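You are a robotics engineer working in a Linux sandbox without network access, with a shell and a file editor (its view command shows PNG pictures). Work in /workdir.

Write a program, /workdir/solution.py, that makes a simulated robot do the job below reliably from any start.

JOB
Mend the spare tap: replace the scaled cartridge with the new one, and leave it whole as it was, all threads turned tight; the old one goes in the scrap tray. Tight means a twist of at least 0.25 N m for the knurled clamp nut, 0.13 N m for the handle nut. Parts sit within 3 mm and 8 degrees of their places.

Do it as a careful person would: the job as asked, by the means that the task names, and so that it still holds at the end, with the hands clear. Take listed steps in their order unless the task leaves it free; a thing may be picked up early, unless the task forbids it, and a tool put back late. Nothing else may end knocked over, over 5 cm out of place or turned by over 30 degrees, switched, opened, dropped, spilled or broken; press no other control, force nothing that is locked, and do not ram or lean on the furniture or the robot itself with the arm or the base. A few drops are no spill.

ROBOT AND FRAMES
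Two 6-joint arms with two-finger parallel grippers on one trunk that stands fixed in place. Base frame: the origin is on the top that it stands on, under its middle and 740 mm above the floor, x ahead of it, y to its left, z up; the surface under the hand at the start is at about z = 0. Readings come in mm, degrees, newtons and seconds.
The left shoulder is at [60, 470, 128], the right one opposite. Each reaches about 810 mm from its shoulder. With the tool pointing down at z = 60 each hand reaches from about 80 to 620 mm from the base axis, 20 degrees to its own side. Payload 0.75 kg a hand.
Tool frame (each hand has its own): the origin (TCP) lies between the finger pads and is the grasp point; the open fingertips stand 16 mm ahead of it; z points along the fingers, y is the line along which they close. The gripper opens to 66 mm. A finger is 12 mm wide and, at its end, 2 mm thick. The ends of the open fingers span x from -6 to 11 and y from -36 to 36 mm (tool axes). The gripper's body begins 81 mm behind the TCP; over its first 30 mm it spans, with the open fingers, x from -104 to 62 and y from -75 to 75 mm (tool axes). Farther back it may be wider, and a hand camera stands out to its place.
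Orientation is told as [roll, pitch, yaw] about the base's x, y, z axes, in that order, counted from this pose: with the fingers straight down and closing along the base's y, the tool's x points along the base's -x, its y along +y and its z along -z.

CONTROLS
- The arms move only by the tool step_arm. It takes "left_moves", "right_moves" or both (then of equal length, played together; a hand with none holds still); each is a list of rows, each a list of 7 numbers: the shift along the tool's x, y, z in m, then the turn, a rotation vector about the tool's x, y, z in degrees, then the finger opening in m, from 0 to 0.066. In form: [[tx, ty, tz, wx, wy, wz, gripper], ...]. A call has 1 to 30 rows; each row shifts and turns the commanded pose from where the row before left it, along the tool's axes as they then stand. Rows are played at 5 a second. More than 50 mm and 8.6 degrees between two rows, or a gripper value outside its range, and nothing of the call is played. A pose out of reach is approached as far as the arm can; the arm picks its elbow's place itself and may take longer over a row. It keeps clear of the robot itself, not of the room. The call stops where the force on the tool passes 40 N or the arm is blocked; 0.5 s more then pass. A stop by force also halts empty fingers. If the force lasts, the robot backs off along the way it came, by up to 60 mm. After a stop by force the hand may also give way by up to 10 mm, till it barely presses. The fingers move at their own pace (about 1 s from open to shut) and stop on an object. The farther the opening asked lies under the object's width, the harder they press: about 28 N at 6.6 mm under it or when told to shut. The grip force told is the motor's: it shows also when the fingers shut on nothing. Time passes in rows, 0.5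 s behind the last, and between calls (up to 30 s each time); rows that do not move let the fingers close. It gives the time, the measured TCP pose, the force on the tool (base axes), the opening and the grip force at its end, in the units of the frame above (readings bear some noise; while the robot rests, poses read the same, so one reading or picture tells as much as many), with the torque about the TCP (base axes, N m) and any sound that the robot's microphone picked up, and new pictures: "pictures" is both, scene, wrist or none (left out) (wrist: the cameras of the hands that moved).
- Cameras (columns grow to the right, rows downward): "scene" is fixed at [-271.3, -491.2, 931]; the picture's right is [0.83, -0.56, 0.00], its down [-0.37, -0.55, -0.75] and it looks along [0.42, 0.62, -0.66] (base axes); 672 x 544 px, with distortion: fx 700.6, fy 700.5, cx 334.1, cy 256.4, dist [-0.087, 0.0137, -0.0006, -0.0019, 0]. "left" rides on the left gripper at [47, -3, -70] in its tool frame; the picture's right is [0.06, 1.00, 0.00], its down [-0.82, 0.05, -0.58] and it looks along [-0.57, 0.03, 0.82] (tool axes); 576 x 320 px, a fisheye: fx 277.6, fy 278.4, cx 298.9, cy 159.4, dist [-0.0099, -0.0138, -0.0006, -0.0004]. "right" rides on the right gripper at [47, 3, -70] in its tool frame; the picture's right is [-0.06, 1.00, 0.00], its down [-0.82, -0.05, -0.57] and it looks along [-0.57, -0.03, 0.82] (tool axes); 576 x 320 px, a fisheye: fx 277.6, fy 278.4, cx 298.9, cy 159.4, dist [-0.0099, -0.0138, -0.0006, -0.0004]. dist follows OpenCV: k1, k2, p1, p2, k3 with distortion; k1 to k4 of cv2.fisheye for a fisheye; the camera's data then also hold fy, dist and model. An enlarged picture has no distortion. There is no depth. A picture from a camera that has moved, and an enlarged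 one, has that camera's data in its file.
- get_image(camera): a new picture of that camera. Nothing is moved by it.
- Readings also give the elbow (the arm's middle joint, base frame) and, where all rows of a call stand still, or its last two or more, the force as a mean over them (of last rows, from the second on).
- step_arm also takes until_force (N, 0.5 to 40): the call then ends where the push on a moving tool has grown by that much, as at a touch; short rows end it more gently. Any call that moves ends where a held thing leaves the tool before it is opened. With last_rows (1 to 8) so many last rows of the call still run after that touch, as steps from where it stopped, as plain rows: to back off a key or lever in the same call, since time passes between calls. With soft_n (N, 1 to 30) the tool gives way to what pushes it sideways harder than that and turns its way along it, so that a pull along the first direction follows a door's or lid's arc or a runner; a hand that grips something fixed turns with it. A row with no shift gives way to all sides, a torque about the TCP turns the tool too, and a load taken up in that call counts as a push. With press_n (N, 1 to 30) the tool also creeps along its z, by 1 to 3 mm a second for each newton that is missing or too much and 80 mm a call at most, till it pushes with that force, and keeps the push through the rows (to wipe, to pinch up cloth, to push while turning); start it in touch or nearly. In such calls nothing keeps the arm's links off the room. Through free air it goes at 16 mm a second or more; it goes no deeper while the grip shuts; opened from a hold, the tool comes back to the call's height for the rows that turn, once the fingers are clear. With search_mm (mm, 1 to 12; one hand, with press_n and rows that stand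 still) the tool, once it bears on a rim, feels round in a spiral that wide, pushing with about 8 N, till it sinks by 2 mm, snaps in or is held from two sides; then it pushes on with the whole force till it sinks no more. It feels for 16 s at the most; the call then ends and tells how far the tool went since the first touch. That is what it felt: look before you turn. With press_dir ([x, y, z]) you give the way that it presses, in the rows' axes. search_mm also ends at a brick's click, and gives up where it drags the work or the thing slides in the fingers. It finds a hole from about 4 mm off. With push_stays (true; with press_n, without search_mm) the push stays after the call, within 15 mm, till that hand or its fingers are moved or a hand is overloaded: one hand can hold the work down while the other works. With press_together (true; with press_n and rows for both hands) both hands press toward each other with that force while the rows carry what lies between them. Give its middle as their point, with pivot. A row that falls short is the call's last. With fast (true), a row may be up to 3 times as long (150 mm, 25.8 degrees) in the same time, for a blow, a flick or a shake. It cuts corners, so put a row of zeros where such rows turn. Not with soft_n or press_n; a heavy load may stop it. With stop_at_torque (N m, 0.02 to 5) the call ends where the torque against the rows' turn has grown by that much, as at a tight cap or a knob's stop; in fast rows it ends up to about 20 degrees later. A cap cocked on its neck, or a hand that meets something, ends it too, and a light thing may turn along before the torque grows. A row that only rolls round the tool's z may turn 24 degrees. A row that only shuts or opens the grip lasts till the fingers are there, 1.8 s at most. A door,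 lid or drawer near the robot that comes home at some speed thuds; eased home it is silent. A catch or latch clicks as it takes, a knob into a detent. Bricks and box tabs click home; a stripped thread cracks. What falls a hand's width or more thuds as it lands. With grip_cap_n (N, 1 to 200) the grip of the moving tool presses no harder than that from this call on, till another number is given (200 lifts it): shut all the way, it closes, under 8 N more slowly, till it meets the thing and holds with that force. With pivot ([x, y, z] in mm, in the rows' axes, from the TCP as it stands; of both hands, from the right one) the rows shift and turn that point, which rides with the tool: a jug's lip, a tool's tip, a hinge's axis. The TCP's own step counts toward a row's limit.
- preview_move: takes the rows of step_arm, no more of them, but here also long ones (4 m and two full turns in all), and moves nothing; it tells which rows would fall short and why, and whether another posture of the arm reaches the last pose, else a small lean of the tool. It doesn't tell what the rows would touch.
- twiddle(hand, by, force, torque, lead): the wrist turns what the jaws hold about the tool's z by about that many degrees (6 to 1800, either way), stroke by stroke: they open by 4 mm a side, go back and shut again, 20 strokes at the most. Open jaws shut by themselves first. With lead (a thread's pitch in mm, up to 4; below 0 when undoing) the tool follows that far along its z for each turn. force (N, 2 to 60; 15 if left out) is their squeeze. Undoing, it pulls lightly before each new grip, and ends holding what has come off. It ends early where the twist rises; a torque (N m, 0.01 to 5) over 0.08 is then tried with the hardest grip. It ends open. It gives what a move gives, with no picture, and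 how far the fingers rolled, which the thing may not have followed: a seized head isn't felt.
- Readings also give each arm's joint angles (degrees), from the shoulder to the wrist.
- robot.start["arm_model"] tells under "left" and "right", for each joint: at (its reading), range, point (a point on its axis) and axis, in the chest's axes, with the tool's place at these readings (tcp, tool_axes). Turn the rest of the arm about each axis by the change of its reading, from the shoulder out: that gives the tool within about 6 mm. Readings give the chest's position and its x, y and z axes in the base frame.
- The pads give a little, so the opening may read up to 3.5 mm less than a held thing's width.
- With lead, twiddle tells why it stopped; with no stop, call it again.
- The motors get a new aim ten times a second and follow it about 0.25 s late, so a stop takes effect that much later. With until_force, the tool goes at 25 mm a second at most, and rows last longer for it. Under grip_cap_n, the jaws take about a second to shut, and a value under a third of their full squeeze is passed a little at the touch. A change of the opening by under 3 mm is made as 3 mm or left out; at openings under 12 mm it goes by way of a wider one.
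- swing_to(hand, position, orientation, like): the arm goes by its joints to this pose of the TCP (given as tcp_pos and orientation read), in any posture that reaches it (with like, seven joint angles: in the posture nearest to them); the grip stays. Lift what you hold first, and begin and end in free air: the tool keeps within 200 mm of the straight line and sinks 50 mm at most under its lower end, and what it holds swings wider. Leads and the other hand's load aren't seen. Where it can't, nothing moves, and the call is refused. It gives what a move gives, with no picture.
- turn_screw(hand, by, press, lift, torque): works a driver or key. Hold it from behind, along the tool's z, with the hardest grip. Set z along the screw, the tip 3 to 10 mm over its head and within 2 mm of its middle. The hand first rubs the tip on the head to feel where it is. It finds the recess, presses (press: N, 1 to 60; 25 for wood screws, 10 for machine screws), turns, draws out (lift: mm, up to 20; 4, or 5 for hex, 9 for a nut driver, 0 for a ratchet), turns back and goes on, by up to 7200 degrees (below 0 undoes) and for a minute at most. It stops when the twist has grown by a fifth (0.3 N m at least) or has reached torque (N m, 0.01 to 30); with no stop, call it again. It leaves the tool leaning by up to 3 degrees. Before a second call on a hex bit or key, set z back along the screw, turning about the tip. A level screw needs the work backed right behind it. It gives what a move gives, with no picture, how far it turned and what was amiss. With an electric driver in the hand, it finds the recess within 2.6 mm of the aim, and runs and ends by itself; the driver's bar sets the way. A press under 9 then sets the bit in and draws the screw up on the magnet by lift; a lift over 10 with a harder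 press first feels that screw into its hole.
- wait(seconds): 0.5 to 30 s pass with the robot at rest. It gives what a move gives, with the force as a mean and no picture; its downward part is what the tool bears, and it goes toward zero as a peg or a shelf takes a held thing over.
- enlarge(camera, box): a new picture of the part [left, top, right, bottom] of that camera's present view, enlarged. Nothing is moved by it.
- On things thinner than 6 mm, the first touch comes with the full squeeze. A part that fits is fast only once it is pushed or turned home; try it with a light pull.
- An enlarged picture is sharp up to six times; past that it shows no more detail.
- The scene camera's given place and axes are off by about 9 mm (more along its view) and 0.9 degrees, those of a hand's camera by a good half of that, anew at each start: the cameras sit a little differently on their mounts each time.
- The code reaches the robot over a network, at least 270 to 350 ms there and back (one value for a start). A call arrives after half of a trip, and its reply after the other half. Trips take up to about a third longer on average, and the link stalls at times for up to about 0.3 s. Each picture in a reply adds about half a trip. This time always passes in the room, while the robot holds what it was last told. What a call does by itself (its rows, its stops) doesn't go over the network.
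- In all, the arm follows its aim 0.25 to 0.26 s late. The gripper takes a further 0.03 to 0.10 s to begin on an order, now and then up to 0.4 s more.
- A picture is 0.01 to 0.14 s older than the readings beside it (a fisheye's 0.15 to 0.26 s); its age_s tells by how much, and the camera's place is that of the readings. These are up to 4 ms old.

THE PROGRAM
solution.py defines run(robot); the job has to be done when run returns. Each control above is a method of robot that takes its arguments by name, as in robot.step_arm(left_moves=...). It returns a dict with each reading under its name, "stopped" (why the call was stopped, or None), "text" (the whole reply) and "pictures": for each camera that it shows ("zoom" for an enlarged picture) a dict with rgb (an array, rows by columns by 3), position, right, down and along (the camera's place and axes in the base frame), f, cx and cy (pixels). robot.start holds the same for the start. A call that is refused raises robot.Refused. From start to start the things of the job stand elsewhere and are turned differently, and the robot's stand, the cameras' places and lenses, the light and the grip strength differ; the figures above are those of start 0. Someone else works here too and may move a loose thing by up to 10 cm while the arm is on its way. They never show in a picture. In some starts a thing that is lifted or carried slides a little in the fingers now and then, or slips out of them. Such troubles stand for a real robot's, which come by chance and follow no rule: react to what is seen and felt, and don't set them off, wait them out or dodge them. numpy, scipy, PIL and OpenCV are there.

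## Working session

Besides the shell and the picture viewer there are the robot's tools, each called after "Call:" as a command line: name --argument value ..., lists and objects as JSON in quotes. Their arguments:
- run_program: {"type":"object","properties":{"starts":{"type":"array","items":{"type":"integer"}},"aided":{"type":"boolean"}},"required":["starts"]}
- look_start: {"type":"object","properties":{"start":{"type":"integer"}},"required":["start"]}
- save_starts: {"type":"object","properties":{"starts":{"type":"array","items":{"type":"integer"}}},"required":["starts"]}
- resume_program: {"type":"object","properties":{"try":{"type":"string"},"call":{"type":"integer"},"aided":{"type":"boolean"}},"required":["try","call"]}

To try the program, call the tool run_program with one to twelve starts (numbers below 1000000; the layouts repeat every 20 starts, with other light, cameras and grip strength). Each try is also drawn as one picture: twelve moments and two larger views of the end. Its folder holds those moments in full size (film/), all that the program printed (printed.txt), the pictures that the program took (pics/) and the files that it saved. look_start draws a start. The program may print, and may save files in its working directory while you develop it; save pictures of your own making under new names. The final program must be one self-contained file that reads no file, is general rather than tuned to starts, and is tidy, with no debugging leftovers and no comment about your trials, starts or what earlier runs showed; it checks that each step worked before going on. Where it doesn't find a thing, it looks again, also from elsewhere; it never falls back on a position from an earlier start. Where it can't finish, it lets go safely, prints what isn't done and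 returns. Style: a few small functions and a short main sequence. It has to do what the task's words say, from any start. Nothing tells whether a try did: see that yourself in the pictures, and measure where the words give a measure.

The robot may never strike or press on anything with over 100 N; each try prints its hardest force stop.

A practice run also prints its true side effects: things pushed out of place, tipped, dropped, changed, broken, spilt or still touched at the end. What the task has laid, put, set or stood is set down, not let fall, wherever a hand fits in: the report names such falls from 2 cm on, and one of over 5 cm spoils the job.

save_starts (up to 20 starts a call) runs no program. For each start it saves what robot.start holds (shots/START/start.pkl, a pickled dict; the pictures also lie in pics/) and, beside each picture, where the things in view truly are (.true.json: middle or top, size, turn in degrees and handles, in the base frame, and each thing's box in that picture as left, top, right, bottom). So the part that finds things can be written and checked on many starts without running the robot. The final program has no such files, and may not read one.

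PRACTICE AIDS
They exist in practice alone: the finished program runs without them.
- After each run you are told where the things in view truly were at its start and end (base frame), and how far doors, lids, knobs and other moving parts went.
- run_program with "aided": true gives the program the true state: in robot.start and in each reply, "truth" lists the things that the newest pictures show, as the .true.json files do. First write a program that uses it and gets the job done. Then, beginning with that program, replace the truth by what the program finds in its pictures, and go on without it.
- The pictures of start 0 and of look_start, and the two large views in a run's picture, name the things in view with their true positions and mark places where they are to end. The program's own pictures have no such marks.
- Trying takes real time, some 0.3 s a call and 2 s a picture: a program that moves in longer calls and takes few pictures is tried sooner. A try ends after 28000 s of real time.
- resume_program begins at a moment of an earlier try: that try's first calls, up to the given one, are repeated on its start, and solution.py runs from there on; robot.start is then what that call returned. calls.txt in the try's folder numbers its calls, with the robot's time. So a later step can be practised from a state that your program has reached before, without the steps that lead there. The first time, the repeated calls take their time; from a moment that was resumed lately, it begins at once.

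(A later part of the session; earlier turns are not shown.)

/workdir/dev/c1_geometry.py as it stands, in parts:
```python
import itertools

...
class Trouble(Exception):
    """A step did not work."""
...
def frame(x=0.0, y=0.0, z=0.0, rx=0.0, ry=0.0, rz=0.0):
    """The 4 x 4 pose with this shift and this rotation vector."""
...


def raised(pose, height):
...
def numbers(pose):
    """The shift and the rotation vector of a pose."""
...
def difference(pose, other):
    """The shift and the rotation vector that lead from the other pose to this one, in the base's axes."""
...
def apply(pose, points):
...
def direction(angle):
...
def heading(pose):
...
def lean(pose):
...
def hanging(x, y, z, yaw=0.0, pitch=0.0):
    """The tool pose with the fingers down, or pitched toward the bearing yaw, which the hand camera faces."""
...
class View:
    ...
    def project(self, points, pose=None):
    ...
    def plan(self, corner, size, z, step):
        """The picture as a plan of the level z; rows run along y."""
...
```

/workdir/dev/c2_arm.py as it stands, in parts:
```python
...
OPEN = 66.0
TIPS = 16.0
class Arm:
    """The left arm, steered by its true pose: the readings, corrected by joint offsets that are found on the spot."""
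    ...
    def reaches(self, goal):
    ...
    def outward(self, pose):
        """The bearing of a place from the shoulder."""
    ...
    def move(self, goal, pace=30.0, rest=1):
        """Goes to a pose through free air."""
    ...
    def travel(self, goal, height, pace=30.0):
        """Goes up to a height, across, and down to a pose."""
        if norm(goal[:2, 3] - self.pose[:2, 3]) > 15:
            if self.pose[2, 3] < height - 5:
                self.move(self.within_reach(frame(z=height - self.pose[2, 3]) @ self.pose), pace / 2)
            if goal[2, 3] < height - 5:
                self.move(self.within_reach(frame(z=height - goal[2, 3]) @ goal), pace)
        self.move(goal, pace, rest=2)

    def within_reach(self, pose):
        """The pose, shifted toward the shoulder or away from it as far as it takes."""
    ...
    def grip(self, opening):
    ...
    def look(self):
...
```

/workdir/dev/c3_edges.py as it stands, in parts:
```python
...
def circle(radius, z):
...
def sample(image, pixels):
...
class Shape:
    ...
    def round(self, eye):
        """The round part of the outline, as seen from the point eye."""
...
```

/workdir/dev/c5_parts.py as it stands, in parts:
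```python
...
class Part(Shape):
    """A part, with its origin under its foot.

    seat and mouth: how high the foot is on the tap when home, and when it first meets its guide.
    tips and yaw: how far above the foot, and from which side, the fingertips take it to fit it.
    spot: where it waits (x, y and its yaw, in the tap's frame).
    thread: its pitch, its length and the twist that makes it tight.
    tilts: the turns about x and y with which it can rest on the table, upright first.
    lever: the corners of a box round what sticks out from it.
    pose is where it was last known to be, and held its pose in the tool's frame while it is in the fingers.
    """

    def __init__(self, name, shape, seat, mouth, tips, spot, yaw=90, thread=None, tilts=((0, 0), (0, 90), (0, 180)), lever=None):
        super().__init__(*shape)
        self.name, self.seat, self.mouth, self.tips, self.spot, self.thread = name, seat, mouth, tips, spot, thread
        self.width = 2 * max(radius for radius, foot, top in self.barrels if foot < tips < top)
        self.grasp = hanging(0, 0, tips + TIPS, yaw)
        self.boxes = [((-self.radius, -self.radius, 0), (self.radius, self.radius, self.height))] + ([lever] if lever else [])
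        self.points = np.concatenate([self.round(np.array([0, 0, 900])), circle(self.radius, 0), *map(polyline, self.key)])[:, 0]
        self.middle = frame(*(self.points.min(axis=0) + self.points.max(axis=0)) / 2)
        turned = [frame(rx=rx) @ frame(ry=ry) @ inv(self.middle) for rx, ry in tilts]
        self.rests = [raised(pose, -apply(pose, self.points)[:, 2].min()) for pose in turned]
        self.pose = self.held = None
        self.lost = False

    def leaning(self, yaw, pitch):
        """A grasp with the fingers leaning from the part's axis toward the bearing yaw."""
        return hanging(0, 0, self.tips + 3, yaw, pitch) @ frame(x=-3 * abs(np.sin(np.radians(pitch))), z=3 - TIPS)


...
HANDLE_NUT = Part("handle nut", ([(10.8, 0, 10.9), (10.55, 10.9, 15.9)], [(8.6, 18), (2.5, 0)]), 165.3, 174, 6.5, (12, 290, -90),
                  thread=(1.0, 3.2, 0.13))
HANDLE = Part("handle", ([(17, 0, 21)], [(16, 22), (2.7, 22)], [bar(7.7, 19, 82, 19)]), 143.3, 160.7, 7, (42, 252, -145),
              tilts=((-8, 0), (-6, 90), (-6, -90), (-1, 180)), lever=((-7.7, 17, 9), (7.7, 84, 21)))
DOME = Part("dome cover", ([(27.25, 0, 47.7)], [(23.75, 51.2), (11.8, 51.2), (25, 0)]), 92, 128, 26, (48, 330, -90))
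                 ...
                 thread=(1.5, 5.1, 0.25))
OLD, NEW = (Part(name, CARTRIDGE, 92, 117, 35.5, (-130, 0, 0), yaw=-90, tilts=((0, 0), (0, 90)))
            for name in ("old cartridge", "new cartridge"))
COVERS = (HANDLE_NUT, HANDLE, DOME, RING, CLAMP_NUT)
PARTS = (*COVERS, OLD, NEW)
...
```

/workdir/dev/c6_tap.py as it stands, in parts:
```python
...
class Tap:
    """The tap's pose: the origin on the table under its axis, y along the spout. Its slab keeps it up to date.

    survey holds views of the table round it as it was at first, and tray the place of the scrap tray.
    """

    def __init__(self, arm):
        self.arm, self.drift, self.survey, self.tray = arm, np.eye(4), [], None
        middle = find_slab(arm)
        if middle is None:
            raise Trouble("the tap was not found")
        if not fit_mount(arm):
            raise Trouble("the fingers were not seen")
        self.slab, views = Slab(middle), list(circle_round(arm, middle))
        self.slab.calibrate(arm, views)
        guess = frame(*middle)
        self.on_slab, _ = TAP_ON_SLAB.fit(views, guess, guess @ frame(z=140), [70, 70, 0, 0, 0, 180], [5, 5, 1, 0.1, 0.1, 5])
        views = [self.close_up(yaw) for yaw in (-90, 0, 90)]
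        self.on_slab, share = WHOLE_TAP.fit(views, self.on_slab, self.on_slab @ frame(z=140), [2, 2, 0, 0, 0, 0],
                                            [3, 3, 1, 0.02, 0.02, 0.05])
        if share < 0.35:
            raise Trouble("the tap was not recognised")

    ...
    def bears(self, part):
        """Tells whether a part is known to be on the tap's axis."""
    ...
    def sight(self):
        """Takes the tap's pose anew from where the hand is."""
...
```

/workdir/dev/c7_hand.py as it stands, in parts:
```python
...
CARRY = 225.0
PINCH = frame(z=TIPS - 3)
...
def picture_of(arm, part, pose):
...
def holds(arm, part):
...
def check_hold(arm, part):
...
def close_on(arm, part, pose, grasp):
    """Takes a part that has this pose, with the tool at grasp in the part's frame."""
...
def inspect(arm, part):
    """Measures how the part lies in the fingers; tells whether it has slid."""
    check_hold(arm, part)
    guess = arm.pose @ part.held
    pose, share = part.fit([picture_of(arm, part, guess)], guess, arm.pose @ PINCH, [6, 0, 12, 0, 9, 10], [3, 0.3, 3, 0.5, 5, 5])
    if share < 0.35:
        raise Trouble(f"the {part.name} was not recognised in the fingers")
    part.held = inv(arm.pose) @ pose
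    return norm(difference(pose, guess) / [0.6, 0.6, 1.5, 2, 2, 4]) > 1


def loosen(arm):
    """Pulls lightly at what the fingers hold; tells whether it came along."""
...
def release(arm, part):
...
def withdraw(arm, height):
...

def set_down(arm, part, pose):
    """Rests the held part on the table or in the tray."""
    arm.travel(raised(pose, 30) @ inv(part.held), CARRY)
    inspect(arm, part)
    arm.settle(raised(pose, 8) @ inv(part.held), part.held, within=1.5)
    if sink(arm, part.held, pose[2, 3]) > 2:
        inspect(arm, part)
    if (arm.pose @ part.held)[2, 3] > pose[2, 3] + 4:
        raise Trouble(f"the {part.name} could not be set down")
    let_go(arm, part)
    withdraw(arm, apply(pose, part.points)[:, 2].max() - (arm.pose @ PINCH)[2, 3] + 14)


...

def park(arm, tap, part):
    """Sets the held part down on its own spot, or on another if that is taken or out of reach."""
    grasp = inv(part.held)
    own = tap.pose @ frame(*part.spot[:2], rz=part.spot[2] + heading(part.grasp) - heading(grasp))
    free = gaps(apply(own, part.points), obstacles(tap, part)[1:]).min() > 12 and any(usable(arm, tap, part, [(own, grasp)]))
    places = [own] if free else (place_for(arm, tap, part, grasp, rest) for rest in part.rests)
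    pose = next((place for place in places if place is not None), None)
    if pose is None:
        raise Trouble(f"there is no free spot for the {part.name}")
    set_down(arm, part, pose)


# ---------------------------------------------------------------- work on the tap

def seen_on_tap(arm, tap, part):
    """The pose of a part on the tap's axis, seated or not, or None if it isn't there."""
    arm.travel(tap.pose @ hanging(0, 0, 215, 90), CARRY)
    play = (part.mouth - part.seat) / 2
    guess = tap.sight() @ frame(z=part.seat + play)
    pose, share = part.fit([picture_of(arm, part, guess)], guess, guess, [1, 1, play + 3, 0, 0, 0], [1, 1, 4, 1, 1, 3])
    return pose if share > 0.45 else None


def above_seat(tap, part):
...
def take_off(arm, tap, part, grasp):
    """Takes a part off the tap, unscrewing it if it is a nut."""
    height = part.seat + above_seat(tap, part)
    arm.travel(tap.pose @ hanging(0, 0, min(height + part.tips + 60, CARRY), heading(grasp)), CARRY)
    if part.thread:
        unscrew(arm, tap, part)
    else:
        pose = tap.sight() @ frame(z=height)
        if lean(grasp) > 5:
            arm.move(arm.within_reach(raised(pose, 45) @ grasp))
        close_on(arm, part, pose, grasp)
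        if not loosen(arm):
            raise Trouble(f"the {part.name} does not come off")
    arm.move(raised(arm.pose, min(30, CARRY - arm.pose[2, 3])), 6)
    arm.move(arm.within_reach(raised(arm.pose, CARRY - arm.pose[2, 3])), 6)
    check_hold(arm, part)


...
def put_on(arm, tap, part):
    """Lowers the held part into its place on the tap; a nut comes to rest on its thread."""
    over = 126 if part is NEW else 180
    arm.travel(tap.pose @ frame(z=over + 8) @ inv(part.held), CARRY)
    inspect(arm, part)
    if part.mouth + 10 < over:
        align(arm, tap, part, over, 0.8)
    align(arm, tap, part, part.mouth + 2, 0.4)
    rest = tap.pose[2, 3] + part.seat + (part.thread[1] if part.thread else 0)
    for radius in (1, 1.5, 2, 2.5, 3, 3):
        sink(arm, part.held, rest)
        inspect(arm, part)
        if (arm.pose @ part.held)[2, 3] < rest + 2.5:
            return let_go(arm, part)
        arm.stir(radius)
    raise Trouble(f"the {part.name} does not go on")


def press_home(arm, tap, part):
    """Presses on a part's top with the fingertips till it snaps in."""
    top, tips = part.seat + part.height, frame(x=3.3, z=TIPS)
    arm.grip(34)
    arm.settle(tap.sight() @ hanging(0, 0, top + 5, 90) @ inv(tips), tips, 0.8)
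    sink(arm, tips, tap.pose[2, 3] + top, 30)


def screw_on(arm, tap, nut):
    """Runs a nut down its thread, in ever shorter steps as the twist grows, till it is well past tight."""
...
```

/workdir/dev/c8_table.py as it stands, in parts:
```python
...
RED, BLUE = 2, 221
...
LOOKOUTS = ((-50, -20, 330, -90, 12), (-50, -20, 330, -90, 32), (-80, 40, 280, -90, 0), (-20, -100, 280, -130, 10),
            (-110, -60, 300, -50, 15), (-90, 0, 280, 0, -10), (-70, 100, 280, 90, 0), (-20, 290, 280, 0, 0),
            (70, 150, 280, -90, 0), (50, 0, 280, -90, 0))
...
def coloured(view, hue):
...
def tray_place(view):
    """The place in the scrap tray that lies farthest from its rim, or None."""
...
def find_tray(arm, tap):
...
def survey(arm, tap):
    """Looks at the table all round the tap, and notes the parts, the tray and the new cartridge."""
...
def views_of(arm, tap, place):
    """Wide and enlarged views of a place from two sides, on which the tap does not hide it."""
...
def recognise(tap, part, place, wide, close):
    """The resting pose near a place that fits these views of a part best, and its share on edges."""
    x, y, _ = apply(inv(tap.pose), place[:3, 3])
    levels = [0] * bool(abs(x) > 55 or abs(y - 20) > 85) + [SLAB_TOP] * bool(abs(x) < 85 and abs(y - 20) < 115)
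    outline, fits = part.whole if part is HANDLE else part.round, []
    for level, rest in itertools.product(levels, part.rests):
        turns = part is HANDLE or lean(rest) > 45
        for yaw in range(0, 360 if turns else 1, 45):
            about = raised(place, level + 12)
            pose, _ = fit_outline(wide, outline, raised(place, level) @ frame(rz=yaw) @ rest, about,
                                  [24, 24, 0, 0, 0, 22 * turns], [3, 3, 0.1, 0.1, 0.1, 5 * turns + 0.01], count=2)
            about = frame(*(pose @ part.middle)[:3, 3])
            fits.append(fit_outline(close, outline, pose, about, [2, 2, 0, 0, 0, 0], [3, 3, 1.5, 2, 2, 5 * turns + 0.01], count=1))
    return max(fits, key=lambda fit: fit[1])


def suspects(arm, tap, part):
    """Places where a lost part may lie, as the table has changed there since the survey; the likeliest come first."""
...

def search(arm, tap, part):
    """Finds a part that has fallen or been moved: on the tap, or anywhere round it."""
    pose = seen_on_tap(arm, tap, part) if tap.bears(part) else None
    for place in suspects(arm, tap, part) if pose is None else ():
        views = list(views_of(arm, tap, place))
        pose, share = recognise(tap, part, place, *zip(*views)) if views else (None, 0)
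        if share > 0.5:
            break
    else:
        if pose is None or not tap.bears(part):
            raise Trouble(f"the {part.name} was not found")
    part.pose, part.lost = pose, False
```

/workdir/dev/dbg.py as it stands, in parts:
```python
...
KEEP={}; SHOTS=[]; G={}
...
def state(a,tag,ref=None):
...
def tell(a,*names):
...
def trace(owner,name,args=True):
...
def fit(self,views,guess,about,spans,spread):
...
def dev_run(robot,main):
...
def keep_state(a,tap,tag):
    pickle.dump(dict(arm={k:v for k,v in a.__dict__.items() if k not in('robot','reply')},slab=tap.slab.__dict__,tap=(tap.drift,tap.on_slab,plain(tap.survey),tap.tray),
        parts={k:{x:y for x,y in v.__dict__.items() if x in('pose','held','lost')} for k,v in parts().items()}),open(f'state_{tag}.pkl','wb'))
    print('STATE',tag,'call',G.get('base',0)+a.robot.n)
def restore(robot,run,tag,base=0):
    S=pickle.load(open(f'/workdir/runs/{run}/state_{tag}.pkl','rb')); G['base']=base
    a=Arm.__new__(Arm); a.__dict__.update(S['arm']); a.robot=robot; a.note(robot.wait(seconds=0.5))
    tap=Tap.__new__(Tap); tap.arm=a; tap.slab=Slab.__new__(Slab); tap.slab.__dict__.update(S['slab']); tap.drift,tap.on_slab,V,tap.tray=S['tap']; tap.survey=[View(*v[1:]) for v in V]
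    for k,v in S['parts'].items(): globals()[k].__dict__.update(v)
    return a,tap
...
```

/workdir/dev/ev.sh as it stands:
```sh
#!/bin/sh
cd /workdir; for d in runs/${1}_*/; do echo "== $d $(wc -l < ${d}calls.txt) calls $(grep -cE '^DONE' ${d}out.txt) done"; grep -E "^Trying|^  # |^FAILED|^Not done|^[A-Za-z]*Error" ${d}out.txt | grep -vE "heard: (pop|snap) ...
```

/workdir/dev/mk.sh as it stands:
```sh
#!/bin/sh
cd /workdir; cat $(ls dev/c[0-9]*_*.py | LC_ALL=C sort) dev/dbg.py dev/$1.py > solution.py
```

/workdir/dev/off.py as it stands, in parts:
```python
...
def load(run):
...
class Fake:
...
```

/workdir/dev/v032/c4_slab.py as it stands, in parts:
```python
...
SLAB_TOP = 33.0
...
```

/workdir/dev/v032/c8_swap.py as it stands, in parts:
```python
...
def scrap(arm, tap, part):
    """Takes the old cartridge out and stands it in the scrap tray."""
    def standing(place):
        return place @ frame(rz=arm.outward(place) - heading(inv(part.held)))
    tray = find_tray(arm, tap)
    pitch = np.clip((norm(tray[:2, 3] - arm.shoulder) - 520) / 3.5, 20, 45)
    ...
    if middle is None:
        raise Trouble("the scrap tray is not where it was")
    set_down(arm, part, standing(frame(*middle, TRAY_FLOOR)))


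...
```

```bash
cd /workdir && python3 - <<'E'
import re
p='dev/c5_parts.py'; s=open(p).read()
s=s.replace('''        self.boxes = [((-self.radius, -self.radius, 0), (self.radius, self.radius, self.height))] + ([lever] if lever else [])
''','''        self.lever = [lever] if lever else []
        self.blocks = [((0, 0, 0), (0, 0, top + 2), radius) for radius, _, top in self.barrels] + self.lever + self.stem
''') if False else s
s=s.replace('''        self.boxes = [((-self.radius, -self.radius, 0), (self.radius, self.radius, self.height))] + ([lever] if lever else [])
''','''        self.lever = [lever] if lever else []
        self.blocks = [((0, 0, 0), (0, 0, self.height), self.radius)] + self.lever
''')
s=s.replace("    lever: the corners of a box round what sticks out from it.","    lever: a block round what sticks out from it.")
s=s.replace("lever=((-7.7, 17, 9), (7.7, 84, 21)))","lever=((-7.7, 17, 9), (7.7, 84, 21), 0))")
open(p,'w').write(s)
E
cat > dev/c6a_room.py <<'E'


# ---------------------------------------------------------------- room for the hand

# A block is two corners of a box and a radius that is added round it in the plan.
FIXTURES = (((-900, -900, -90), (900, 900, 0), 0), ((-70, -80, 0), (70, 120, SLAB_TOP), 0),      # table, slab
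            ((0, 0, 0), (0, 0, 117), 25), ((0, 0, 0), (0, 150, 105), 11),                        # body, spout
            ((-900, 412, 0), (900, 900, 900), 0))                                                # side wall
MAST, TRAY = ((-55, -55, 0), (55, 55, 200), 0), ((0, 0, 0), (0, 0, 22), 70)
SPARE_SPOTS = ((-130, 0), (-130, -70), (-130, -140), (-60, -150), (0, -150), (60, -160), (-130, -220), (-60, -240), (20, -250))
SLACK = 14.0


def hand_points(width):
    """Points on the fingers, shut on this width and open round it, and on the gripper's body, camera and wrist."""
    fingers = [(3 + x * (5 + 0.3 * back), side * (width / 2 + out), TIPS - back) for back in (0, 7, 15, 25, 40, 65)
               for x in (-1, 0, 1) for side in (-1, 1) for out in (0, SLACK / 2 + 2 + 0.45 * back)]
    grids = (np.mgrid[-104:62:9j, -75:75:8j, -130:-81:2j], np.mgrid[30:65:2j, -20:20:3j, -80:-55:2j],
             np.mgrid[-40:40:3j, -40:40:3j, -260:-170:3j])
    return np.concatenate([fingers] + [grid.reshape(3, -1).T for grid in grids])


def obstacles(tap, but):
    """Poses and blocks of all that is known to stand near, but for one part; the table comes first."""
    blocks = [(tap.pose, block) for block in FIXTURES] + [(np.eye(4), MAST), (tap.tray, TRAY)]
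    blocks += [(part.pose, block) for part in PARTS if part is not but for block in part.blocks]
    return [(pose, block) for pose, block in blocks if pose is not None]


def gaps(points, blocks):
    """How far each point is from the nearest block."""
    def gap(local, low, high, radius):
        out = local - local.clip(low, high)
        return np.hypot(np.maximum(norm(out[:, :2], axis=1) - radius, 0), out[:, 2])
    return np.min([gap(apply(inv(pose), points), *block) for pose, block in blocks], axis=0)


def room(tap, part, pose, grasp):
    """The hand's room at a grasp of a part with this pose, from 0 to 2.5; under 1 is too little."""
    tool, points = pose @ grasp, hand_points(part.width)
    if tool[2, 2] > -0.55 or abs(tool[2, 1]) > 0.17:
        return 0.0
    blocks = obstacles(tap, part) + [(pose, block) for block in part.lever]
    x, _, z = apply(inv(tap.pose) @ tool, points).T
    toward_leaflet = (x - 0.58 * z).max() - 100
    return min(2.5, 2.5 - toward_leaflet / 55, (gaps(apply(tool, points), blocks) / (2.3 - 0.08 * points[:, 2])).min())


def usable(arm, tap, part, ways):
    """Those of these pairs (a pose of the part, a grasp) that the hand can take, the roomiest and most upright first."""
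    scored = [(room(tap, part, pose, grasp), pose, grasp) for pose, grasp in ways]
    for space, pose, grasp in sorted(scored, key=lambda way: round(lean(way[1] @ way[2]) / 60 - way[0], 1)):
        if space >= 1 and all(arm.reaches(tool) for tool in (pose @ grasp, pose @ grasp @ frame(z=-50), raised(pose, 40) @ grasp)):
            yield pose, grasp


def is_free(tap, part, pose, margin):
    return gaps(apply(pose, part.points), obstacles(tap, part)[1:]).min() > margin


def place_for(arm, tap, part, grasp, rest):
    """A pose in which a part can be rested from this grasp: on its own spot, else on a spare one, else None."""
    for x, y, *yaw in (part.spot, *SPARE_SPOTS):
        poses = [tap.pose @ frame(x, y, rz=turn) @ rest for turn in sum(yaw) + np.arange(0, 360, 15)]
        for pose, _ in usable(arm, tap, part, [(pose, grasp) for pose in poses if is_free(tap, part, pose, 15)]):
            return pose
E
cat > tmp/t1.py <<'E'
exec(open('dev/off.py').read())
import time
st,log,K=load('032_start3'); a=Arm(Fake(st))
for tx,ty in((270,153),(320,203),(258,138),(320,153),(270,203)):
    tap=Tap.__new__(Tap); tap.drift=np.eye(4); tap.on_slab=frame(tx,ty); tap.tray=None
    for p in (*COVERS,OLD): p.pose=tap.pose@frame(z=p.seat)
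    print(tx,ty)
    for p in COVERS:
        own=tap.pose@frame(*p.spot[:2],rz=p.spot[2])@p.rests[0]; t=time.time(); b=place_for(a,tap,p,p.grasp,p.rests[0])
        print('  ',p.name,'gap %.1f'%gaps(apply(own,p.points),obstacles(tap,p)[1:]).min(),'room %.2f'%room(tap,p,own,p.grasp),any(usable(a,tap,p,[(own,p.grasp)])),'| best',None if b is None else ((inv(tap.pose)@b)[:2,3],round(heading(b@p.grasp))),'%.1fs'%(time.time()-t)); p.pose=own
E
python3 tmp/t1.py
```

```text
270 153Traceback (most recent call last):
  File "/workdir/tmp/t1.py", line 9, in <module>
    own=tap.pose@frame(*p.spot[:2],rz=p.spot[2])@p.rests[0]; t=time.time(); b=place_for(a,tap,p,p.grasp,p.rests[0])
                                                                              ~~~~~~~~~^^^^^^^^^^^^^^^^^^^^^^^^^^^^
  File "core", line 935, in place_for
NameError: name 'free_places' is not defined. Did you mean: 'tray_place'?
```

```bash
cd /workdir && python3 - <<'E'
p='dev/c5_parts.py'; s=open(p).read()
s=s.replace('''        self.lever = [lever] if lever else []
        self.blocks = [((0, 0, 0), (0, 0, self.height), self.radius)] + self.lever
''','''        self.juts, self.blocks = list(juts), [((0, 0, 0), (0, 0, self.height), self.radius), *juts]
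''')
s=s.replace("    lever: a block round what sticks out from it.","    juts: blocks round what stands out beyond the barrel that is grasped.")
s=s.replace("lever=((-7.7, 17, 9), (7.7, 84, 21), 0))","juts=[((-7.7, 17, 9), (7.7, 84, 21), 0)])")
s=s.replace("(0, 180)), lever=None):","(0, 180)), juts=()):")
s=s.replace("yaw=-90, tilts=((0, 0), (0, 90)))\n","yaw=-90, tilts=((0, 0), (0, 90)),\n                 juts=[((0, 0, 0), (0, 0, 31), 14.8)])\n")
s=s.replace("        self.pose = self.held = None\n        self.lost = False\n","        self.pose = self.held = None\n")
open(p,'w').write(s)

p='dev/c6a_room.py'; s=open(p).read()
s=s.replace("for block in part.lever]","for block in part.juts]")
s=s.replace("[(np.eye(4), MAST), (tap.tray, TRAY)]","[(np.eye(4), MAST), (tap.tray, TRAY)] + [(pose, STRAY) for pose in tap.strays]")
s=s.replace("MAST, TRAY = ((-55, -55, 0), (55, 55, 200), 0), ((0, 0, 0), (0, 0, 22), 70)","MAST, TRAY, STRAY = ((-55, -55, 0), (55, 55, 200), 0), ((0, 0, 0), (0, 0, 22), 70), ((0, 0, 0), (0, 0, 20), 15)")
s=s.replace("np.mgrid[30:65:2j, -20:20:3j, -80:-55:2j]","np.mgrid[30:62:2j, -20:20:3j, -80:-60:2j]")
s=s.replace("for turn in sum(yaw) + np.arange(0, 360, 15)]","for turn in yaw or ALL_ROUND]")
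s=s.replace("is_free(tap, part, pose, 15)]","gaps(apply(pose, part.points), obstacles(tap, part)[1:]).min() > 12]")
s=s.replace('''def is_free(tap, part, pose, margin):
    return gaps(apply(pose, part.points), obstacles(tap, part)[1:]).min() > margin


''','')
s=s.replace("SLACK = 14.0\n","SLACK = 14.0\nSHORT = frame(z=-50)\nALL_ROUND = range(0, 360, 15)\n")
s=s.replace("pose @ grasp @ frame(z=-50), raised","pose @ grasp @ SHORT, raised")
s+='''

def turned(part, grasp, turns):
    """The pairs (pose, grasp) in which a grasp is turned about the part's axis; a round part has no yaw of its own."""
    return [(part.pose, frame(rz=turn) @ grasp) if part.key else (part.pose @ frame(rz=turn), grasp) for turn in turns]


def way_up(arm, tap, part, wanted):
    """A pose and grasp for taking a resting part; if the wanted grasp is barred, also a better pose to set it down in."""
    turns = () if wanted is None else (0, 15, -15) if part in (HANDLE, NEW) else ALL_ROUND
    for pose, grasp in usable(arm, tap, part, turned(part, wanted, turns)):
        return pose, grasp, None
    pitches = (0, 180, *(side * pitch for pitch in (15, 25, 35, 42, 48, 70, 90, 132, 138) for side in (1, -1)))
    ways = list(usable(arm, tap, part, [way for pitch in pitches for way in turned(part, part.leaning(0, pitch), ALL_ROUND)]))
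    for rest, (pose, grasp) in itertools.product(part.rests, ways):
        place = place_for(arm, tap, part, grasp, rest) if (rest @ grasp)[2, 2] < -0.55 else None
        if place is not None:
            return pose, grasp, place
    raise Trouble(f"the {part.name} lies where the hand cannot take it")
'''
open(p,'w').write(s)

p='dev/c6_tap.py'; s=open(p).read()
s=s.replace("self.arm, self.drift, self.survey, self.tray = arm, np.eye(4), [], None","self.arm, self.drift, self.survey, self.tray, self.strays = arm, np.eye(4), [], None, []")
s=s.replace("    survey holds views of the table round it as it was at first, and tray the place of the scrap tray.","    survey holds views of the table round it as it was at first, tray the place of the scrap tray,\n    and strays the spots where something unknown was felt.")
open(p,'w').write(s)

p='dev/c2_arm.py'; s=open(p).read()
s=s.replace("        if norm(goal[:2, 3] - self.pose[:2, 3]) > 15:\n","        way = difference(goal, self.pose)\n        if norm(way[:2]) > 15 or norm(way[3:]) > 20:\n")
open(p,'w').write(s)

p='dev/c7_hand.py'; s=open(p).read()
a=s.index("def place_for"); b=s.index("# ---------------------------------------------------------------- work on the tap")
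s=s[:a]+'''def park(arm, tap, part):
    """Sets the held part down on a free spot, upright if the grasp allows it."""
    for rest in part.rests:
        pose = place_for(arm, tap, part, inv(part.held), rest)
        if pose is not None:
            return set_down(arm, tap, part, pose)
    raise Trouble(f"there is no free spot for the {part.name}")


'''+s[b:]
s=s.replace("def set_down(arm, part, pose):","def set_down(arm, tap, part, pose):")
s=s.replace('''        raise Trouble(f"the {part.name} could not be set down")''','''        tap.strays.append(pose)
        raise Trouble(f"the {part.name} could not be set down")''')
s=s.replace('''    pose, share = part.fit([picture_of(arm, part, guess)], guess, arm.pose @ PINCH, [6, 0, 12, 0, 9, 10], [3, 0.3, 3, 0.5, 5, 5])
    if share < 0.35:
''','''    views = [picture_of(arm, part, guess)]
    for spans in ([6, 0, 12, 0, 9, 10], [10, 0, 18, 0, 35, 45]):
        pose, share = part.fit(views, guess, arm.pose @ PINCH, spans, [3, 0.3, 3, 0.5, 5, 5])
        if share > 0.45:
            break
    if share < 0.35:
''')
s=s.replace("[1, 1, play + 3, 0, 0, 0], [1, 1, 4, 1, 1, 3])","[1, 1, play + 3, 0, 0, 30], [1, 1, 4, 1, 1, 3])")
s=s.replace('''        pose = tap.sight() @ frame(z=height)
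        if lean''','''        pose = tap.sight() @ frame(z=height, rz=heading(inv(tap.pose) @ part.pose))
        if lean''')
s=s.replace('''    top, tips = part.seat + part.height, frame(x=3.3, z=TIPS)
    arm.grip(34)
''','''    top, tips = part.seat + part.height, frame(x=3.3, z=TIPS)
    withdraw(arm, top + 25 - arm.pose[2, 3])
    arm.grip(34)
''')
open(p,'w').write(s)

p='dev/c8_table.py'; s=open(p).read()
a=s.index("def search(")
s=s[:a]+'''def search(arm, tap, part):
    """The pose of a part that has fallen or been moved: on the tap, or anywhere round it."""
    pose = seen_on_tap(arm, tap, part) if tap.bears(part) else None
    if pose is not None:
        return pose
    for place in suspects(arm, tap, part):
        views = list(views_of(arm, tap, place))
        pose, share = recognise(tap, part, place, *zip(*views)) if views else (None, 0)
        if share > 0.5:
            return pose
    raise Trouble(f"the {part.name} was not found")


# ---------------------------------------------------------------- taking a part from the table

def hover(arm, part, pose, grasp):
    """Holds the open hand short of a grasp and measures the part anew; gives the view."""
    arm.travel(pose @ grasp @ SHORT, CARRY)
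    view = picture_of(arm, part, pose)
    pose, share = part.fit([view], pose, frame(*(pose @ part.middle)[:3, 3]), [6, 6, 0, 0, 0, 45], [3, 3, 1, 1, 1, 5])
    if share < 0.45:
        raise Trouble(f"the {part.name} is not where it was")
    part.pose = pose
    return view


def lug_side(view, pose):
    """The quarter turn at which a cartridge's lug shows blue beside its body, or None."""
    blue = coloured(view, BLUE).astype(np.float32)
    body = view.project(apply(pose, np.r_[circle(16, 0), circle(16, 31.1)][:, 0]))
    cv2.fillConvexPoly(blue, cv2.convexHull(body.astype(np.int32)), 0)
    lug = np.mgrid[-2:3:2, 17:19, 23:32:2].reshape(3, 1, -1).T
    shares = {turn: sample(blue, view.project(apply(pose @ frame(rz=turn), lug))).mean() for turn in (0, 90, 180, 270)}
    return max(shares, key=shares.get) if max(shares.values()) > 0.3 else None


def find_lug(arm, tap, part):
    """Looks at a standing cartridge from several sides till its lug shows; tells whether it did."""
    for turn in (90, 0, -90, 180, 45, -45):
        for pose, grasp in usable(arm, tap, part, turned(part, part.grasp, [turn])):
            quarter = lug_side(hover(arm, part, pose, grasp), part.pose)
            if quarter is not None:
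                part.pose = part.pose @ frame(rz=quarter)
                return True
    return False


def approach(arm, tap, part, wanted):
    """Brings the hand short of a grasp of a resting part; gives the grasp, and the pose to set the part down in or None."""
    if part is NEW and not find_lug(arm, tap, part):
        wanted = None
    for _ in range(4):
        pose, grasp, place = way_up(arm, tap, part, wanted)
        hover(arm, part, pose, grasp)
        if abs(difference(part.pose, pose)).max() < 6:
            return grasp, place
    raise Trouble(f"the {part.name} does not lie still")


def pick_up(arm, tap, part, wanted):
    """Takes a part from the table by the wanted grasp; if it lies badly for that, it is first set down better."""
    if part.pose is None:
        part.pose = search(arm, tap, part)
    for _ in range(5):
        grasp, place = approach(arm, tap, part, wanted)
        arm.grip(part.width + SLACK)
        arm.move(part.pose @ grasp @ SHORT)
        close_on(arm, part, part.pose, grasp)
        arm.move(raised(arm.pose, 30), 8)
        check_hold(arm, part)
        if place is None:
            return
        set_down(arm, tap, part, place)
    raise Trouble(f"the {part.name} could not be taken")
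'''
s=s.replace('''    return max(fits, key=lambda fit: fit[1])


def suspects''','''    pose, share = max(fits, key=lambda fit: fit[1])
    return part.fit(close, pose, frame(*(pose @ part.middle)[:3, 3]), [0, 0, 0, 0, 0, 45], [1] * 6) if part in (OLD, NEW) else (pose, share)


def suspects''')
open(p,'w').write(s)
E
cat > dev/c9_job.py <<'E'


# ---------------------------------------------------------------- the job

def remove(arm, tap, part):
    """Takes a part off the tap and stands it on the table."""
    if tap.bears(part):
        take_off(arm, tap, part, part.grasp)
        park(arm, tap, part)


def scrap(arm, tap, part):
    """Takes the old cartridge out and stands it in the scrap tray, leaning the hand the more the farther that is."""
    def standing():
        return tap.tray @ frame(rz=arm.outward(tap.tray) - heading(inv(part.held)))
    if tap.tray is None:
        find_tray(arm, tap)
    if norm((part.pose @ part.middle - tap.tray)[:2, 3]) < 35:
        return
    pitch = np.clip((norm(tap.tray[:2, 3] - arm.shoulder) - 520) / 3.5, 20, 45)
    (take_off if tap.bears(part) else pick_up)(arm, tap, part, part.leaning(-60, pitch))
    short = frame(*-(3.5 * pitch - 10) * direction(arm.outward(tap.tray)), 100)
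    arm.travel(arm.within_reach(short @ standing() @ inv(part.held)), CARRY)
    tap.tray = tray_place(arm.look())
    if tap.tray is None:
        raise Trouble("the scrap tray is not where it was")
    set_down(arm, tap, part, standing())


def refit(arm, tap, part):
    """Puts a part on the tap, makes it fast and checks that it is home."""
    if tap.bears(part) and above_seat(tap, part) > part.loose + 3:
        remove(arm, tap, part)
    if not tap.bears(part):
        pick_up(arm, tap, part, part.grasp)
        put_on(arm, tap, part)
    if part.thread:
        screw_on(arm, tap, part)
    if part is DOME:
        press_home(arm, tap, part)
    withdraw(arm, 215 - arm.pose[2, 3])
    pose = seen_on_tap(arm, tap, part)
    if pose is not None:
        part.pose = pose
    if pose is None or above_seat(tap, part) > 3:
        raise Trouble(f"the {part.name} is not home")


def empty_hand(arm, tap, part):
    """Raises the hand after a mishap. A part that it holds and that comes along is parked; tells whether it was."""
    kept = holds(arm, part) and loosen(arm)
    if not kept:
        release(arm, part)
    arm.move(arm.within_reach(raised(arm.pose, max(0, CARRY - arm.pose[2, 3]))), 8)
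    if kept:
        park(arm, tap, part)
    arm.grip(OPEN)
    return kept


def attempt(step, arm, tap, part):
    """Does a step; after a mishap it finds the part again and starts the step anew. Tells whether it got done."""
    for tries in range(6):
        try:
            if tries and not empty_hand(arm, tap, part):
                part.pose = search(arm, tap, part)
            step(arm, tap, part)
            return True
        except (Trouble, arm.robot.Refused) as trouble:
            print(f"Mishap: {trouble}.")
    return False


def find_tap(arm):
    """Finds the tap, calibrates the arm on it and surveys the table; gives the tap or None."""
    for _ in range(3):
        try:
            tap = Tap(arm)
            survey(arm, tap)
            return tap
        except (Trouble, arm.robot.Refused) as trouble:
            print(f"Mishap: {trouble}.")


def run(robot):
    steps = [(remove, part) for part in COVERS] + [(scrap, OLD)] + [(refit, part) for part in (NEW, *COVERS[::-1])]
    arm = Arm(robot)
    tap = find_tap(arm)
    while tap and steps and attempt(steps[0][0], arm, tap, steps[0][1]):
        steps.pop(0)
    if tap and steps:
        with contextlib.suppress(Trouble, robot.Refused):
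            empty_hand(arm, tap, steps[0][1])
    print("Not done: " + ", ".join(f"{step.__name__} the {part.name}" for step, part in steps) + "." if steps else "Done.")
E
sed -i 's/^import itertools/import contextlib\nimport itertools/' dev/c1_geometry.py
python3 - <<'E'
p='/workdir/dev/c5_parts.py'; s=open(p).read()
s=s.replace("        self.grasp = hanging(0, 0, tips + TIPS, yaw)\n","        self.loose = thread[1] if thread else 0\n        self.grasp = hanging(0, 0, tips + TIPS, yaw)\n")
open(p,'w').write(s)
p='/workdir/dev/c7_hand.py'; s=open(p).read()
s=s.replace("part.seat + (part.thread[1] if part.thread else 0)","part.seat + part.loose")
open(p,'w').write(s)
E
sed -i 's/tap.tray=None/tap.tray=None; tap.strays=[]/' tmp/t1.py; python3 tmp/t1.py; grep -n "press_home" -A8 dev/v032/c7_hand.py
```

```text
270 153
   handle nut gap 111.2 room 2.50 True | best (array([ 12., 290.]), 0) 0.0s
   handle gap 0.0 room 0.83 False | best (array([-130.  ,  -33.72]), 90) 0.0s
   dome cover gap 12.7 room 0.55 False | best (array([-130.,    0.]), 90) 0.1s
   stop ring gap 18.8 room 1.16 True | best (array([-18., 246.]), 0) 0.0s
   clamp nut gap 15.1 room 0.55 False | best (array([-130.,    0.]), 90) 0.1s
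320 203
   handle nut gap 111.2 room 2.50 True | best (array([ 12., 290.]), 0) 0.0s
   handle gap 0.0 room 0.83 False | best (array([-130.  ,  -33.72]), 90) 0.0s
   dome cover gap 12.7 room 0.55 False | best (array([-130.,    0.]), 90) 0.1s
   stop ring gap 18.8 room 1.16 True | best (array([-18., 246.]), 0) 0.0s
   clamp nut gap 15.1 room 0.55 False | best (array([-130.,    0.]), 90) 0.1s
258 138
   handle nut gap 111.2 room 2.50 True | best (array([ 12., 290.]), 0) 0.0s
   handle gap 0.0 room 0.83 False | best (array([-138.73,  -32.57]), 75) 0.0s
   dome cover gap 12.7 room 0.55 False | best (array([-130.,    0.]), 150) 0.1s
   stop ring gap 18.8 room 1.16 True | best (array([-18., 246.]), 0) 0.0s
   clamp nut gap 15.1 room 0.55 False | best (array([-130.,    0.]), 150) 0.1s
320 153
   handle nut gap 111.2 room 2.50 True | best (array([ 12., 290.]), 0) 0.0s
   handle gap 0.0 room 0.83 False | best (array([-130.  ,  -33.72]), 90) 0.0s
   dome cover gap 12.7 room 0.55 False | best (array([-130.,    0.]), 90) 0.1s
   stop ring gap 18.8 room 1.16 True | best (array([-18., 246.]), 0) 0.0s
   clamp nut gap 15.1 room 0.55 False | best (array([-130.,    0.]), 90) 0.1s
270 203
   handle nut gap 111.2 room 2.50 True | best (array([ 12., 290.]), 0) 0.0s
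   handle gap 0.0 room 0.83 False | best (array([-130.  ,  -33.72]), 90) 0.0s
   dome cover gap 12.7 room 0.55 False | best (array([-130.,    0.]), 90) 0.1s
   stop ring gap 18.8 room 1.16 True | best (array([-18., 246.]), 0) 0.0s
   clamp nut gap 15.1 room 0.55 False | best (array([-130.,    0.]), 90) 0.1s
172:def press_home(arm, tap, part):
173-    """Presses on a part's top with the fingertips till it snaps in."""
174-    top, tips = part.seat + part.height, frame(x=3.3, z=TIPS)
175-    withdraw(arm, part.height - part.tips + 10)
176-    arm.grip(34)
177-    arm.settle(tap.sight() @ hanging(0, 0, top + 5, 90) @ inv(tips), tips, 0.8)
178-    sink(arm, tips, tap.pose[2, 3] + top, 30)
179-
180-
```

```bash
cd /workdir && sed -i 's/((-900, 412, 0)/((-900, 420, 0)/' dev/c6a_room.py && sed -i 's/7, (42, 252, -145),/7, (61, 225, -145),/; s/spot: where it waits (x, y and its yaw, in the tap.s frame)/spot: where its middle waits, and its yaw there, in the tap'"'"'s frame/' dev/c5_parts.py && python3 tmp/t1.py | head -12
```

```text
270 153
   handle nut gap 118.7 room 2.50 True | best (array([ 12., 290.]), 0) 0.0s
   handle gap 20.1 room 0.86 False | best (array([-130.  ,  -33.72]), 90) 0.0s
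   dome cover gap 15.8 room 1.18 True | best (array([ 48., 330.]), 0) 0.0s
   stop ring gap 25.6 room 1.16 True | best (array([-18., 246.]), 0) 0.0s
   clamp nut gap 15.1 room 1.18 True | best (array([-18., 330.]), 0) 0.0s
320 203
   handle nut gap 118.7 room 2.50 True | best (array([ 12., 290.]), 0) 0.0s
   handle gap 20.1 room 0.86 False | best (array([-130.  ,  -33.72]), 90) 0.0s
   dome cover gap 15.8 room 1.18 True | best (array([ 48., 330.]), 0) 0.0s
   stop ring gap 25.6 room 1.16 True | best (array([-18., 246.]), 0) 0.0s
   clamp nut gap 15.1 room 1.18 True | best (array([-18., 330.]), 0) 0.0s
```

```bash
cd /workdir && cat > tmp/t2.py <<'E'
exec(open('dev/off.py').read())
st,log,K=load('032_start3'); a=Arm(Fake(st))
tap=Tap.__new__(Tap); tap.drift=np.eye(4); tap.on_slab=frame(270,153); tap.tray=None; tap.strays=[]
for p in (*COVERS,OLD): p.pose=tap.pose@frame(z=p.seat)
p=HANDLE_NUT; p.pose=tap.pose@frame(*p.spot[:2],rz=p.spot[2])@p.rests[0]
p=HANDLE; own=tap.pose@frame(*p.spot[:2],rz=p.spot[2])@p.rests[0]
print(numbers(inv(tap.pose)@own), numbers(p.rests[0]))
pts=hand_points(p.width); tool=own@p.grasp
for pose,b in obstacles(tap,p)+[(own,j) for j in p.juts]:
    g=gaps(apply(tool,pts),[(pose,b)])/(2.3-0.08*pts[:,2]); print(b,g.min().round(2),pts[g.argmin()])
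x,_,z=apply(inv(tap.pose)@tool,pts).T; print((x-0.58*z).max())
E
python3 tmp/t2.py; grep -h "handle" runs/032_start3/out.txt | grep -i "truth" | head -3
```

```text
[  41.67  252.62    2.37   -3.19   10.12 -144.7 ] [ -0.   -33.72   2.37  -8.     0.     0.  ]
((-900, -900, -90), (900, 900, 0), 0) 8.84 [ -2. -17.  16.]
((-70, -80, 0), (70, 120, 33.0), 0) 6.59 [-104.  -75.  -81.]
((0, 0, 0), (0, 0, 117), 25) 7.65 [-104.  -75. -130.]
((0, 0, 0), (0, 150, 105), 11) 0.86 [-41.75 -75.   -81.  ]
((-900, 420, 0), (900, 900, 900), 0) 6.24 [  40.   40. -260.]
((-55, -55, 0), (55, 55, 200), 0) 16.63 [ -40.  -40. -260.]
((0, 0, 0), (0, 0, 18), 10.8) 10.14 [ 20. -17. -24.]
((0, 0, 0), (0, 0, 51.2), 27.25) 7.26 [-104.  -75. -130.]
((0, 0, 0), (0, 0, 10.3), 16.9) 8.08 [-104.  -75. -130.]
((0, 0, 0), (0, 0, 21.3), 23.7) 7.6 [-104.  -75. -130.]
((0, 0, 0), (0, 0, 82), 14.8) 8.2 [ -40.  -40. -260.]
((0, 0, 0), (0, 0, 31), 14.8) 8.34 [-104.  -75. -130.]
((-7.7, 17, 9), (7.7, 84, 21), 0) 5.38 [-9.5 17.  -9. ]
117.76490055489595
```

```bash
cd /workdir && sed -i 's/7, (61, 225, -145),/7, (63, 230, -145),/' dev/c5_parts.py && python3 tmp/t1.py | head -6
cat > dev/e10.py <<'E'
def traces():
    for n in ('fit_mount','find_slab','survey','close_on','inspect','loosen','sink','set_down','take_off','find_tray','tray_place','way_up','find_lug','pick_up','put_on','seen_on_tap','lug_side','screw_on','press_home','recognise','search','empty_hand'): trace(globals(),n,n not in('close_on','sink','set_down','take_off','lug_side','way_up','pick_up'))
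    trace(Tap,'sight'); trace(Arm,'stir')
    r=Arm.roll
    def roll(a,angle,*x,**k):
        ok=r(a,angle,*x,**k); print('    roll %.1f'%angle,'Mz %.2f'%a.moment[2],'F',a.force,'w',a.width,'g',a.reply['left_grip_force'],'j7 %.1f'%a.joints[5]); return ok
    Arm.roll=roll
    rec=empty_hand
    def recover2(a,tap,part):
        G['tr']=G.get('tr',0)+1
        state(a,'TROUBLE',tap.pose); tell(a,'cartridge','nut','ring','dome','handle','tray','tap'); keep_state(a,tap,'trouble%d'%G['tr'])
        return rec(a,tap,part)
    globals()['empty_hand']=recover2
    att=attempt
    def attempt2(step,a,tap,part):
        if 'cal' not in G: G['cal']=1; KEEP['survey']=tap.survey; KEEP['T0']=tap.pose; print('offsets',a.offsets,'slab',tap.slab.height,len(tap.slab.patches),'NEW',NEW.pose is not None,'tray',tap.tray is not None); keep_state(a,tap,'cal')
        ok=att(step,a,tap,part); keep_state(a,tap,step.__name__+' '+part.name); return ok
    globals()['attempt']=attempt2
    ch=changed
    def changed2(view,before):
        KEEP.setdefault('changed',[]).append([view,before]); return ch(view,before)
    globals()['changed']=changed2
    rg=recognise
    def recognise2(tap,part,place,wide,close):
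        KEEP.setdefault('recognise',[]).append([part.name,tap.pose,place,list(wide),list(close)]); return rg(tap,part,place,wide,close)
    globals()['recognise']=recognise2
job=run
def main(robot):
    traces(); job(robot)
def run(robot): dev_run(robot,main)
E
sed -i "s/if x in('pose','held','lost')/if x in('pose','held')/; s/plain(tap.survey),tap.tray)/plain(tap.survey),tap.tray,tap.strays)/; s/V,tap.tray=S/V,tap.tray,tap.strays=S/" dev/dbg.py
sed -i "s/grep -cE '^DONE'/grep -cE '^(DONE|Done)'/; s/\^Trying/^Mishap/" dev/ev.sh
sh dev/mk.sh e10 && python3 -c "import ast;ast.parse(open('solution.py').read())" && grep -n "lost" dev/c*.py | head
```

```text
270 153
   handle nut gap 118.7 room 2.50 True | best (array([ 12., 290.]), 0) 0.0s
   handle gap 17.7 room 1.44 True | best (array([ 43.67, 257.62]), -55) 0.0s
   dome cover gap 15.8 room 1.18 True | best (array([ 48., 330.]), 0) 0.0s
   stop ring gap 25.6 room 1.16 True | best (array([-18., 246.]), 0) 0.0s
   clamp nut gap 15.1 room 1.18 True | best (array([-18., 330.]), 0) 0.0s
dev/c8_table.py:106:    """Places where a lost part may lie, as the table has changed there since the survey; the likeliest come first."""
```

```bash
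cd /workdir && ls shots | tr '\n' ' ' && python3 -c "
import json
for t in json.load(open('shots/0/pics/000_scene.true.json')): print(t)
" | cut -c1-250
```

```text
0 1 10 11 12 13 14 15 16 17 18 19 2 3 4 5 6 7 8 9 time_s
things
```

```bash
cd /workdir && cat > tmp/t3.py <<'E'
exec(open('dev/off.py').read())
import json,time
st,log,K=load('032_start3'); a=Arm(Fake(st))
for s in range(20):
    T={t['name']:t for t in json.load(open(f'shots/{s}/pics/000_scene.true.json'))['things']}
    if s==0: print(T['new cartridge'],list(T))
    g=lambda t:np.array(t.get('centre',t.get('middle',t.get('top'))))
    tap=Tap.__new__(Tap); tap.drift=np.eye(4); tap.on_slab=frame(*g(T['handle nut'])[:2]); tap.tray=frame(*g(T['scrap tray'])[:2],4); tap.strays=[]
    for p in COVERS: p.pose=tap.pose@frame(*p.spot[:2],rz=p.spot[2])@p.rests[0]
    OLD.pose=tap.tray
    out=[]
    for q in range(0,360,45):
        NEW.pose=frame(*g(T['new cartridge'])[:2],rz=q); t=time.time()
        sides=sum(any(usable(a,tap,NEW,turned(NEW,NEW.grasp,[u]))) for u in (90,0,-90,180,45,-45))
        try:
            pose,grasp,place=way_up(a,tap,NEW,NEW.grasp if sides else None)
            out.append('%d:%s'%(sides,'ok' if place is None else 'L%d/y%d/r%.1f>%s'%(lean(pose@grasp),heading(pose@grasp),room(tap,NEW,pose,grasp),(inv(tap.pose)@place)[:2,3].round().astype(int))))
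        except Trouble as e: out.append('FAIL')
    print(s,g(T['new cartridge'])[:2],sorted(set(out))[:5],'%.1fs'%(time.time()-t))
    if s<4: print('   lookouts',[int(norm((a.within_reach(tap.pose@hanging(*l))-tap.pose@hanging(*l))[:2,3])) for l in LOOKOUTS])
E
python3 tmp/t3.py
```

```text
{'name': 'new cartridge', 'centre': [69.0, 69.0, 41.0], 'size': [30.0, 34.0, 81.0], 'yaw': -1.0, 'tilt': 0, 'foot_top_z': [0.0, 81.0], 'box': [307, 379, 326, 419]} ['new cartridge', 'tap handle', 'dome cover', 'handle nut', 'scrap', 'water filter base', 'housing seal', 'sediment cartridge', 'seal rest', 'carbon cartridge', 'mineral cartridge', 'spare tap body', 'leaflet', 'flow knob']Traceback (most recent call last):
  File "/workdir/tmp/t3.py", line 8, in <module>
    tap=Tap.__new__(Tap); tap.drift=np.eye(4); tap.on_slab=frame(*g(T['handle nut'])[:2]); tap.tray=frame(*g(T['scrap tray'])[:2],4); tap.strays=[]
                                                                                                             ~^^^^^^^^^^^^^^
KeyError: 'scrap tray'
```

```bash
cd /workdir && sed -i "s/'scrap tray'/'scrap'/" tmp/t3.py && python3 tmp/t3.py; python3 -c "
import json
for s in (0,3,11):
  print([(t['name'],t['centre'],t['size']) for t in json.load(open(f'shots/{s}/pics/000_scene.true.json'))['things']])
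" | cut -c1-1100
```

```text
{'name': 'new cartridge', 'centre': [69.0, 69.0, 41.0], 'size': [30.0, 34.0, 81.0], 'yaw': -1.0, 'tilt': 0, 'foot_top_z': [0.0, 81.0], 'box': [307, 379, 326, 419]} ['new cartridge', 'tap handle', 'dome cover', 'handle nut', 'scrap', 'water filter base', 'housing seal', 'sediment cartridge', 'seal rest', 'carbon cartridge', 'mineral cartridge', 'spare tap body', 'leaflet', 'flow knob']
0 [69. 69.] ['0:L42/y75/r2.5>[-128    1]', '0:L42/y75/r2.5>[-128   -1]', '0:L42/y75/r2.5>[-129    2]', '0:L42/y75/r2.5>[-129   -2]', '0:L42/y75/r2.5>[-130   -2]'] 0.3s
   lookouts [0, 9, 0, 0, 0, 0, 39, 0, 0, 0]
1 [110.  24.] ['0:L25/y-15/r2.4>[-128   -1]', '0:L25/y-15/r2.4>[-129    2]', '0:L25/y-15/r2.4>[-129   -2]', '0:L25/y-15/r2.4>[-130   -2]'] 0.4s
   lookouts [0, 0, 0, 0, 0, 0, 0, 0, 0, 0]
2 [136.  37.] ['0:L14/y-15/r2.5>[-128   -1]', '0:L14/y-15/r2.5>[-129   -2]', '1:L14/y-15/r2.5>[-130   -2]', '1:L14/y0/r2.5>[-128    0]', '1:ok'] 0.8s
   lookouts [0, 0, 0, 0, 0, 0, 0, 0, 0, 0]
3 [224. -13.] ['6:ok'] 0.1s
   lookouts [0, 0, 0, 0, 0, 0, 0, 0, 0, 0]
4 [154.  23.] ['1:L0/y0/r2.5>[-130   -2]', '2:L0/y0/r2.5>[-130   -2]', '3:L0/y0/r2.5>[-130   -2]', '3:ok'] 0.6s
5 [170.  42.] ['3:L0/y-15/r2.5>[-130   -2]', '3:L0/y-90/r2.5>[-130   -2]', '3:ok', '4:ok', '5:ok'] 0.7s
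6 [128. -53.] ['0:L14/y-30/r2.5>[-128   -1]', '0:L14/y-30/r2.5>[-129   -1]', '0:L14/y-30/r2.5>[-129   -2]', '0:L14/y-30/r2.5>[-130   -2]', '0:L14/y0/r2.5>[-128    0]'] 0.8s
7 [264. -24.] ['6:ok'] 0.0s
8 [340.  70.] ['6:ok'] 0.0s
9 [312.  60.] ['6:ok'] 0.0s
10 [228.  84.] ['6:ok'] 0.0s
11 [ 317. -165.] ['0:L35/y120/r2.5>[-128   -1]', '0:L35/y120/r2.5>[-129   -2]', '0:L35/y120/r2.5>[-130   -2]', '0:L35/y135/r2.5>[-128    0]'] 2.7s
12 [116. 133.] ['2:L0/y59/r2.5>[-130   -2]', '2:ok', '3:L0/y59/r2.5>[-129   -1]', '3:ok', '4:ok'] 0.7s
13 [165.  -1.] ['3:L0/y-90/r2.5>[-130   -2]', '3:L0/y0/r2.5>[-130   -2]', '4:ok', '5:ok'] 1.0s
14 [148.  34.] ['1:L0/y0/r2.4>[-130   -2]', '2:L0/y0/r2.4>[-130   -2]', '3:L0/y0/r2.4>[-130   -2]', '3:ok'] 0.5s
15 [171.  22.] ['3:L0/y-15/r2.5>[-130   -2]', '3:L0/y-90/r2.5>[-130   -2]', '4:ok', '5:ok'] 0.8s
16 [135.  90.] ['1:L14/y29/r2.5>[-129   -2]', '1:L14/y30/r2.5>[-128   -1]', '1:ok', '2:L14/y30/r2.5>[-129   -2]', '2:ok'] 0.7s
17 [244.  -3.] ['6:ok'] 0.1s
18 [101.  46.] ['0:L35/y-15/r2.5>[-128    1]', '0:L35/y-15/r2.5>[-128   -1]', '0:L35/y-15/r2.5>[-129    2]', '0:L35/y-15/r2.5>[-129   -2]', '0:L35/y-15/r2.5>[-130   -2]'] 0.5s
19 [100.  96.] ['0:L14/y29/r2.5>[-130   -2]', '0:L14/y30/r2.5>[-128    1]', '0:L14/y30/r2.5>[-128   -1]', '0:L14/y30/r2.5>[-129   -2]', '0:L14/y30/r2.5>[-130   -2]'] 0.4sTraceback (most recent call last):
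  File "<string>", line 4, in <module>
    print([(t['name'],t['centre'],t['size']) for t in json.load(open(f'shots/{s}/pics/000_scene.true.json'))['things']])
                      ~^^^^^^^^^^
KeyError: 'centre'
```

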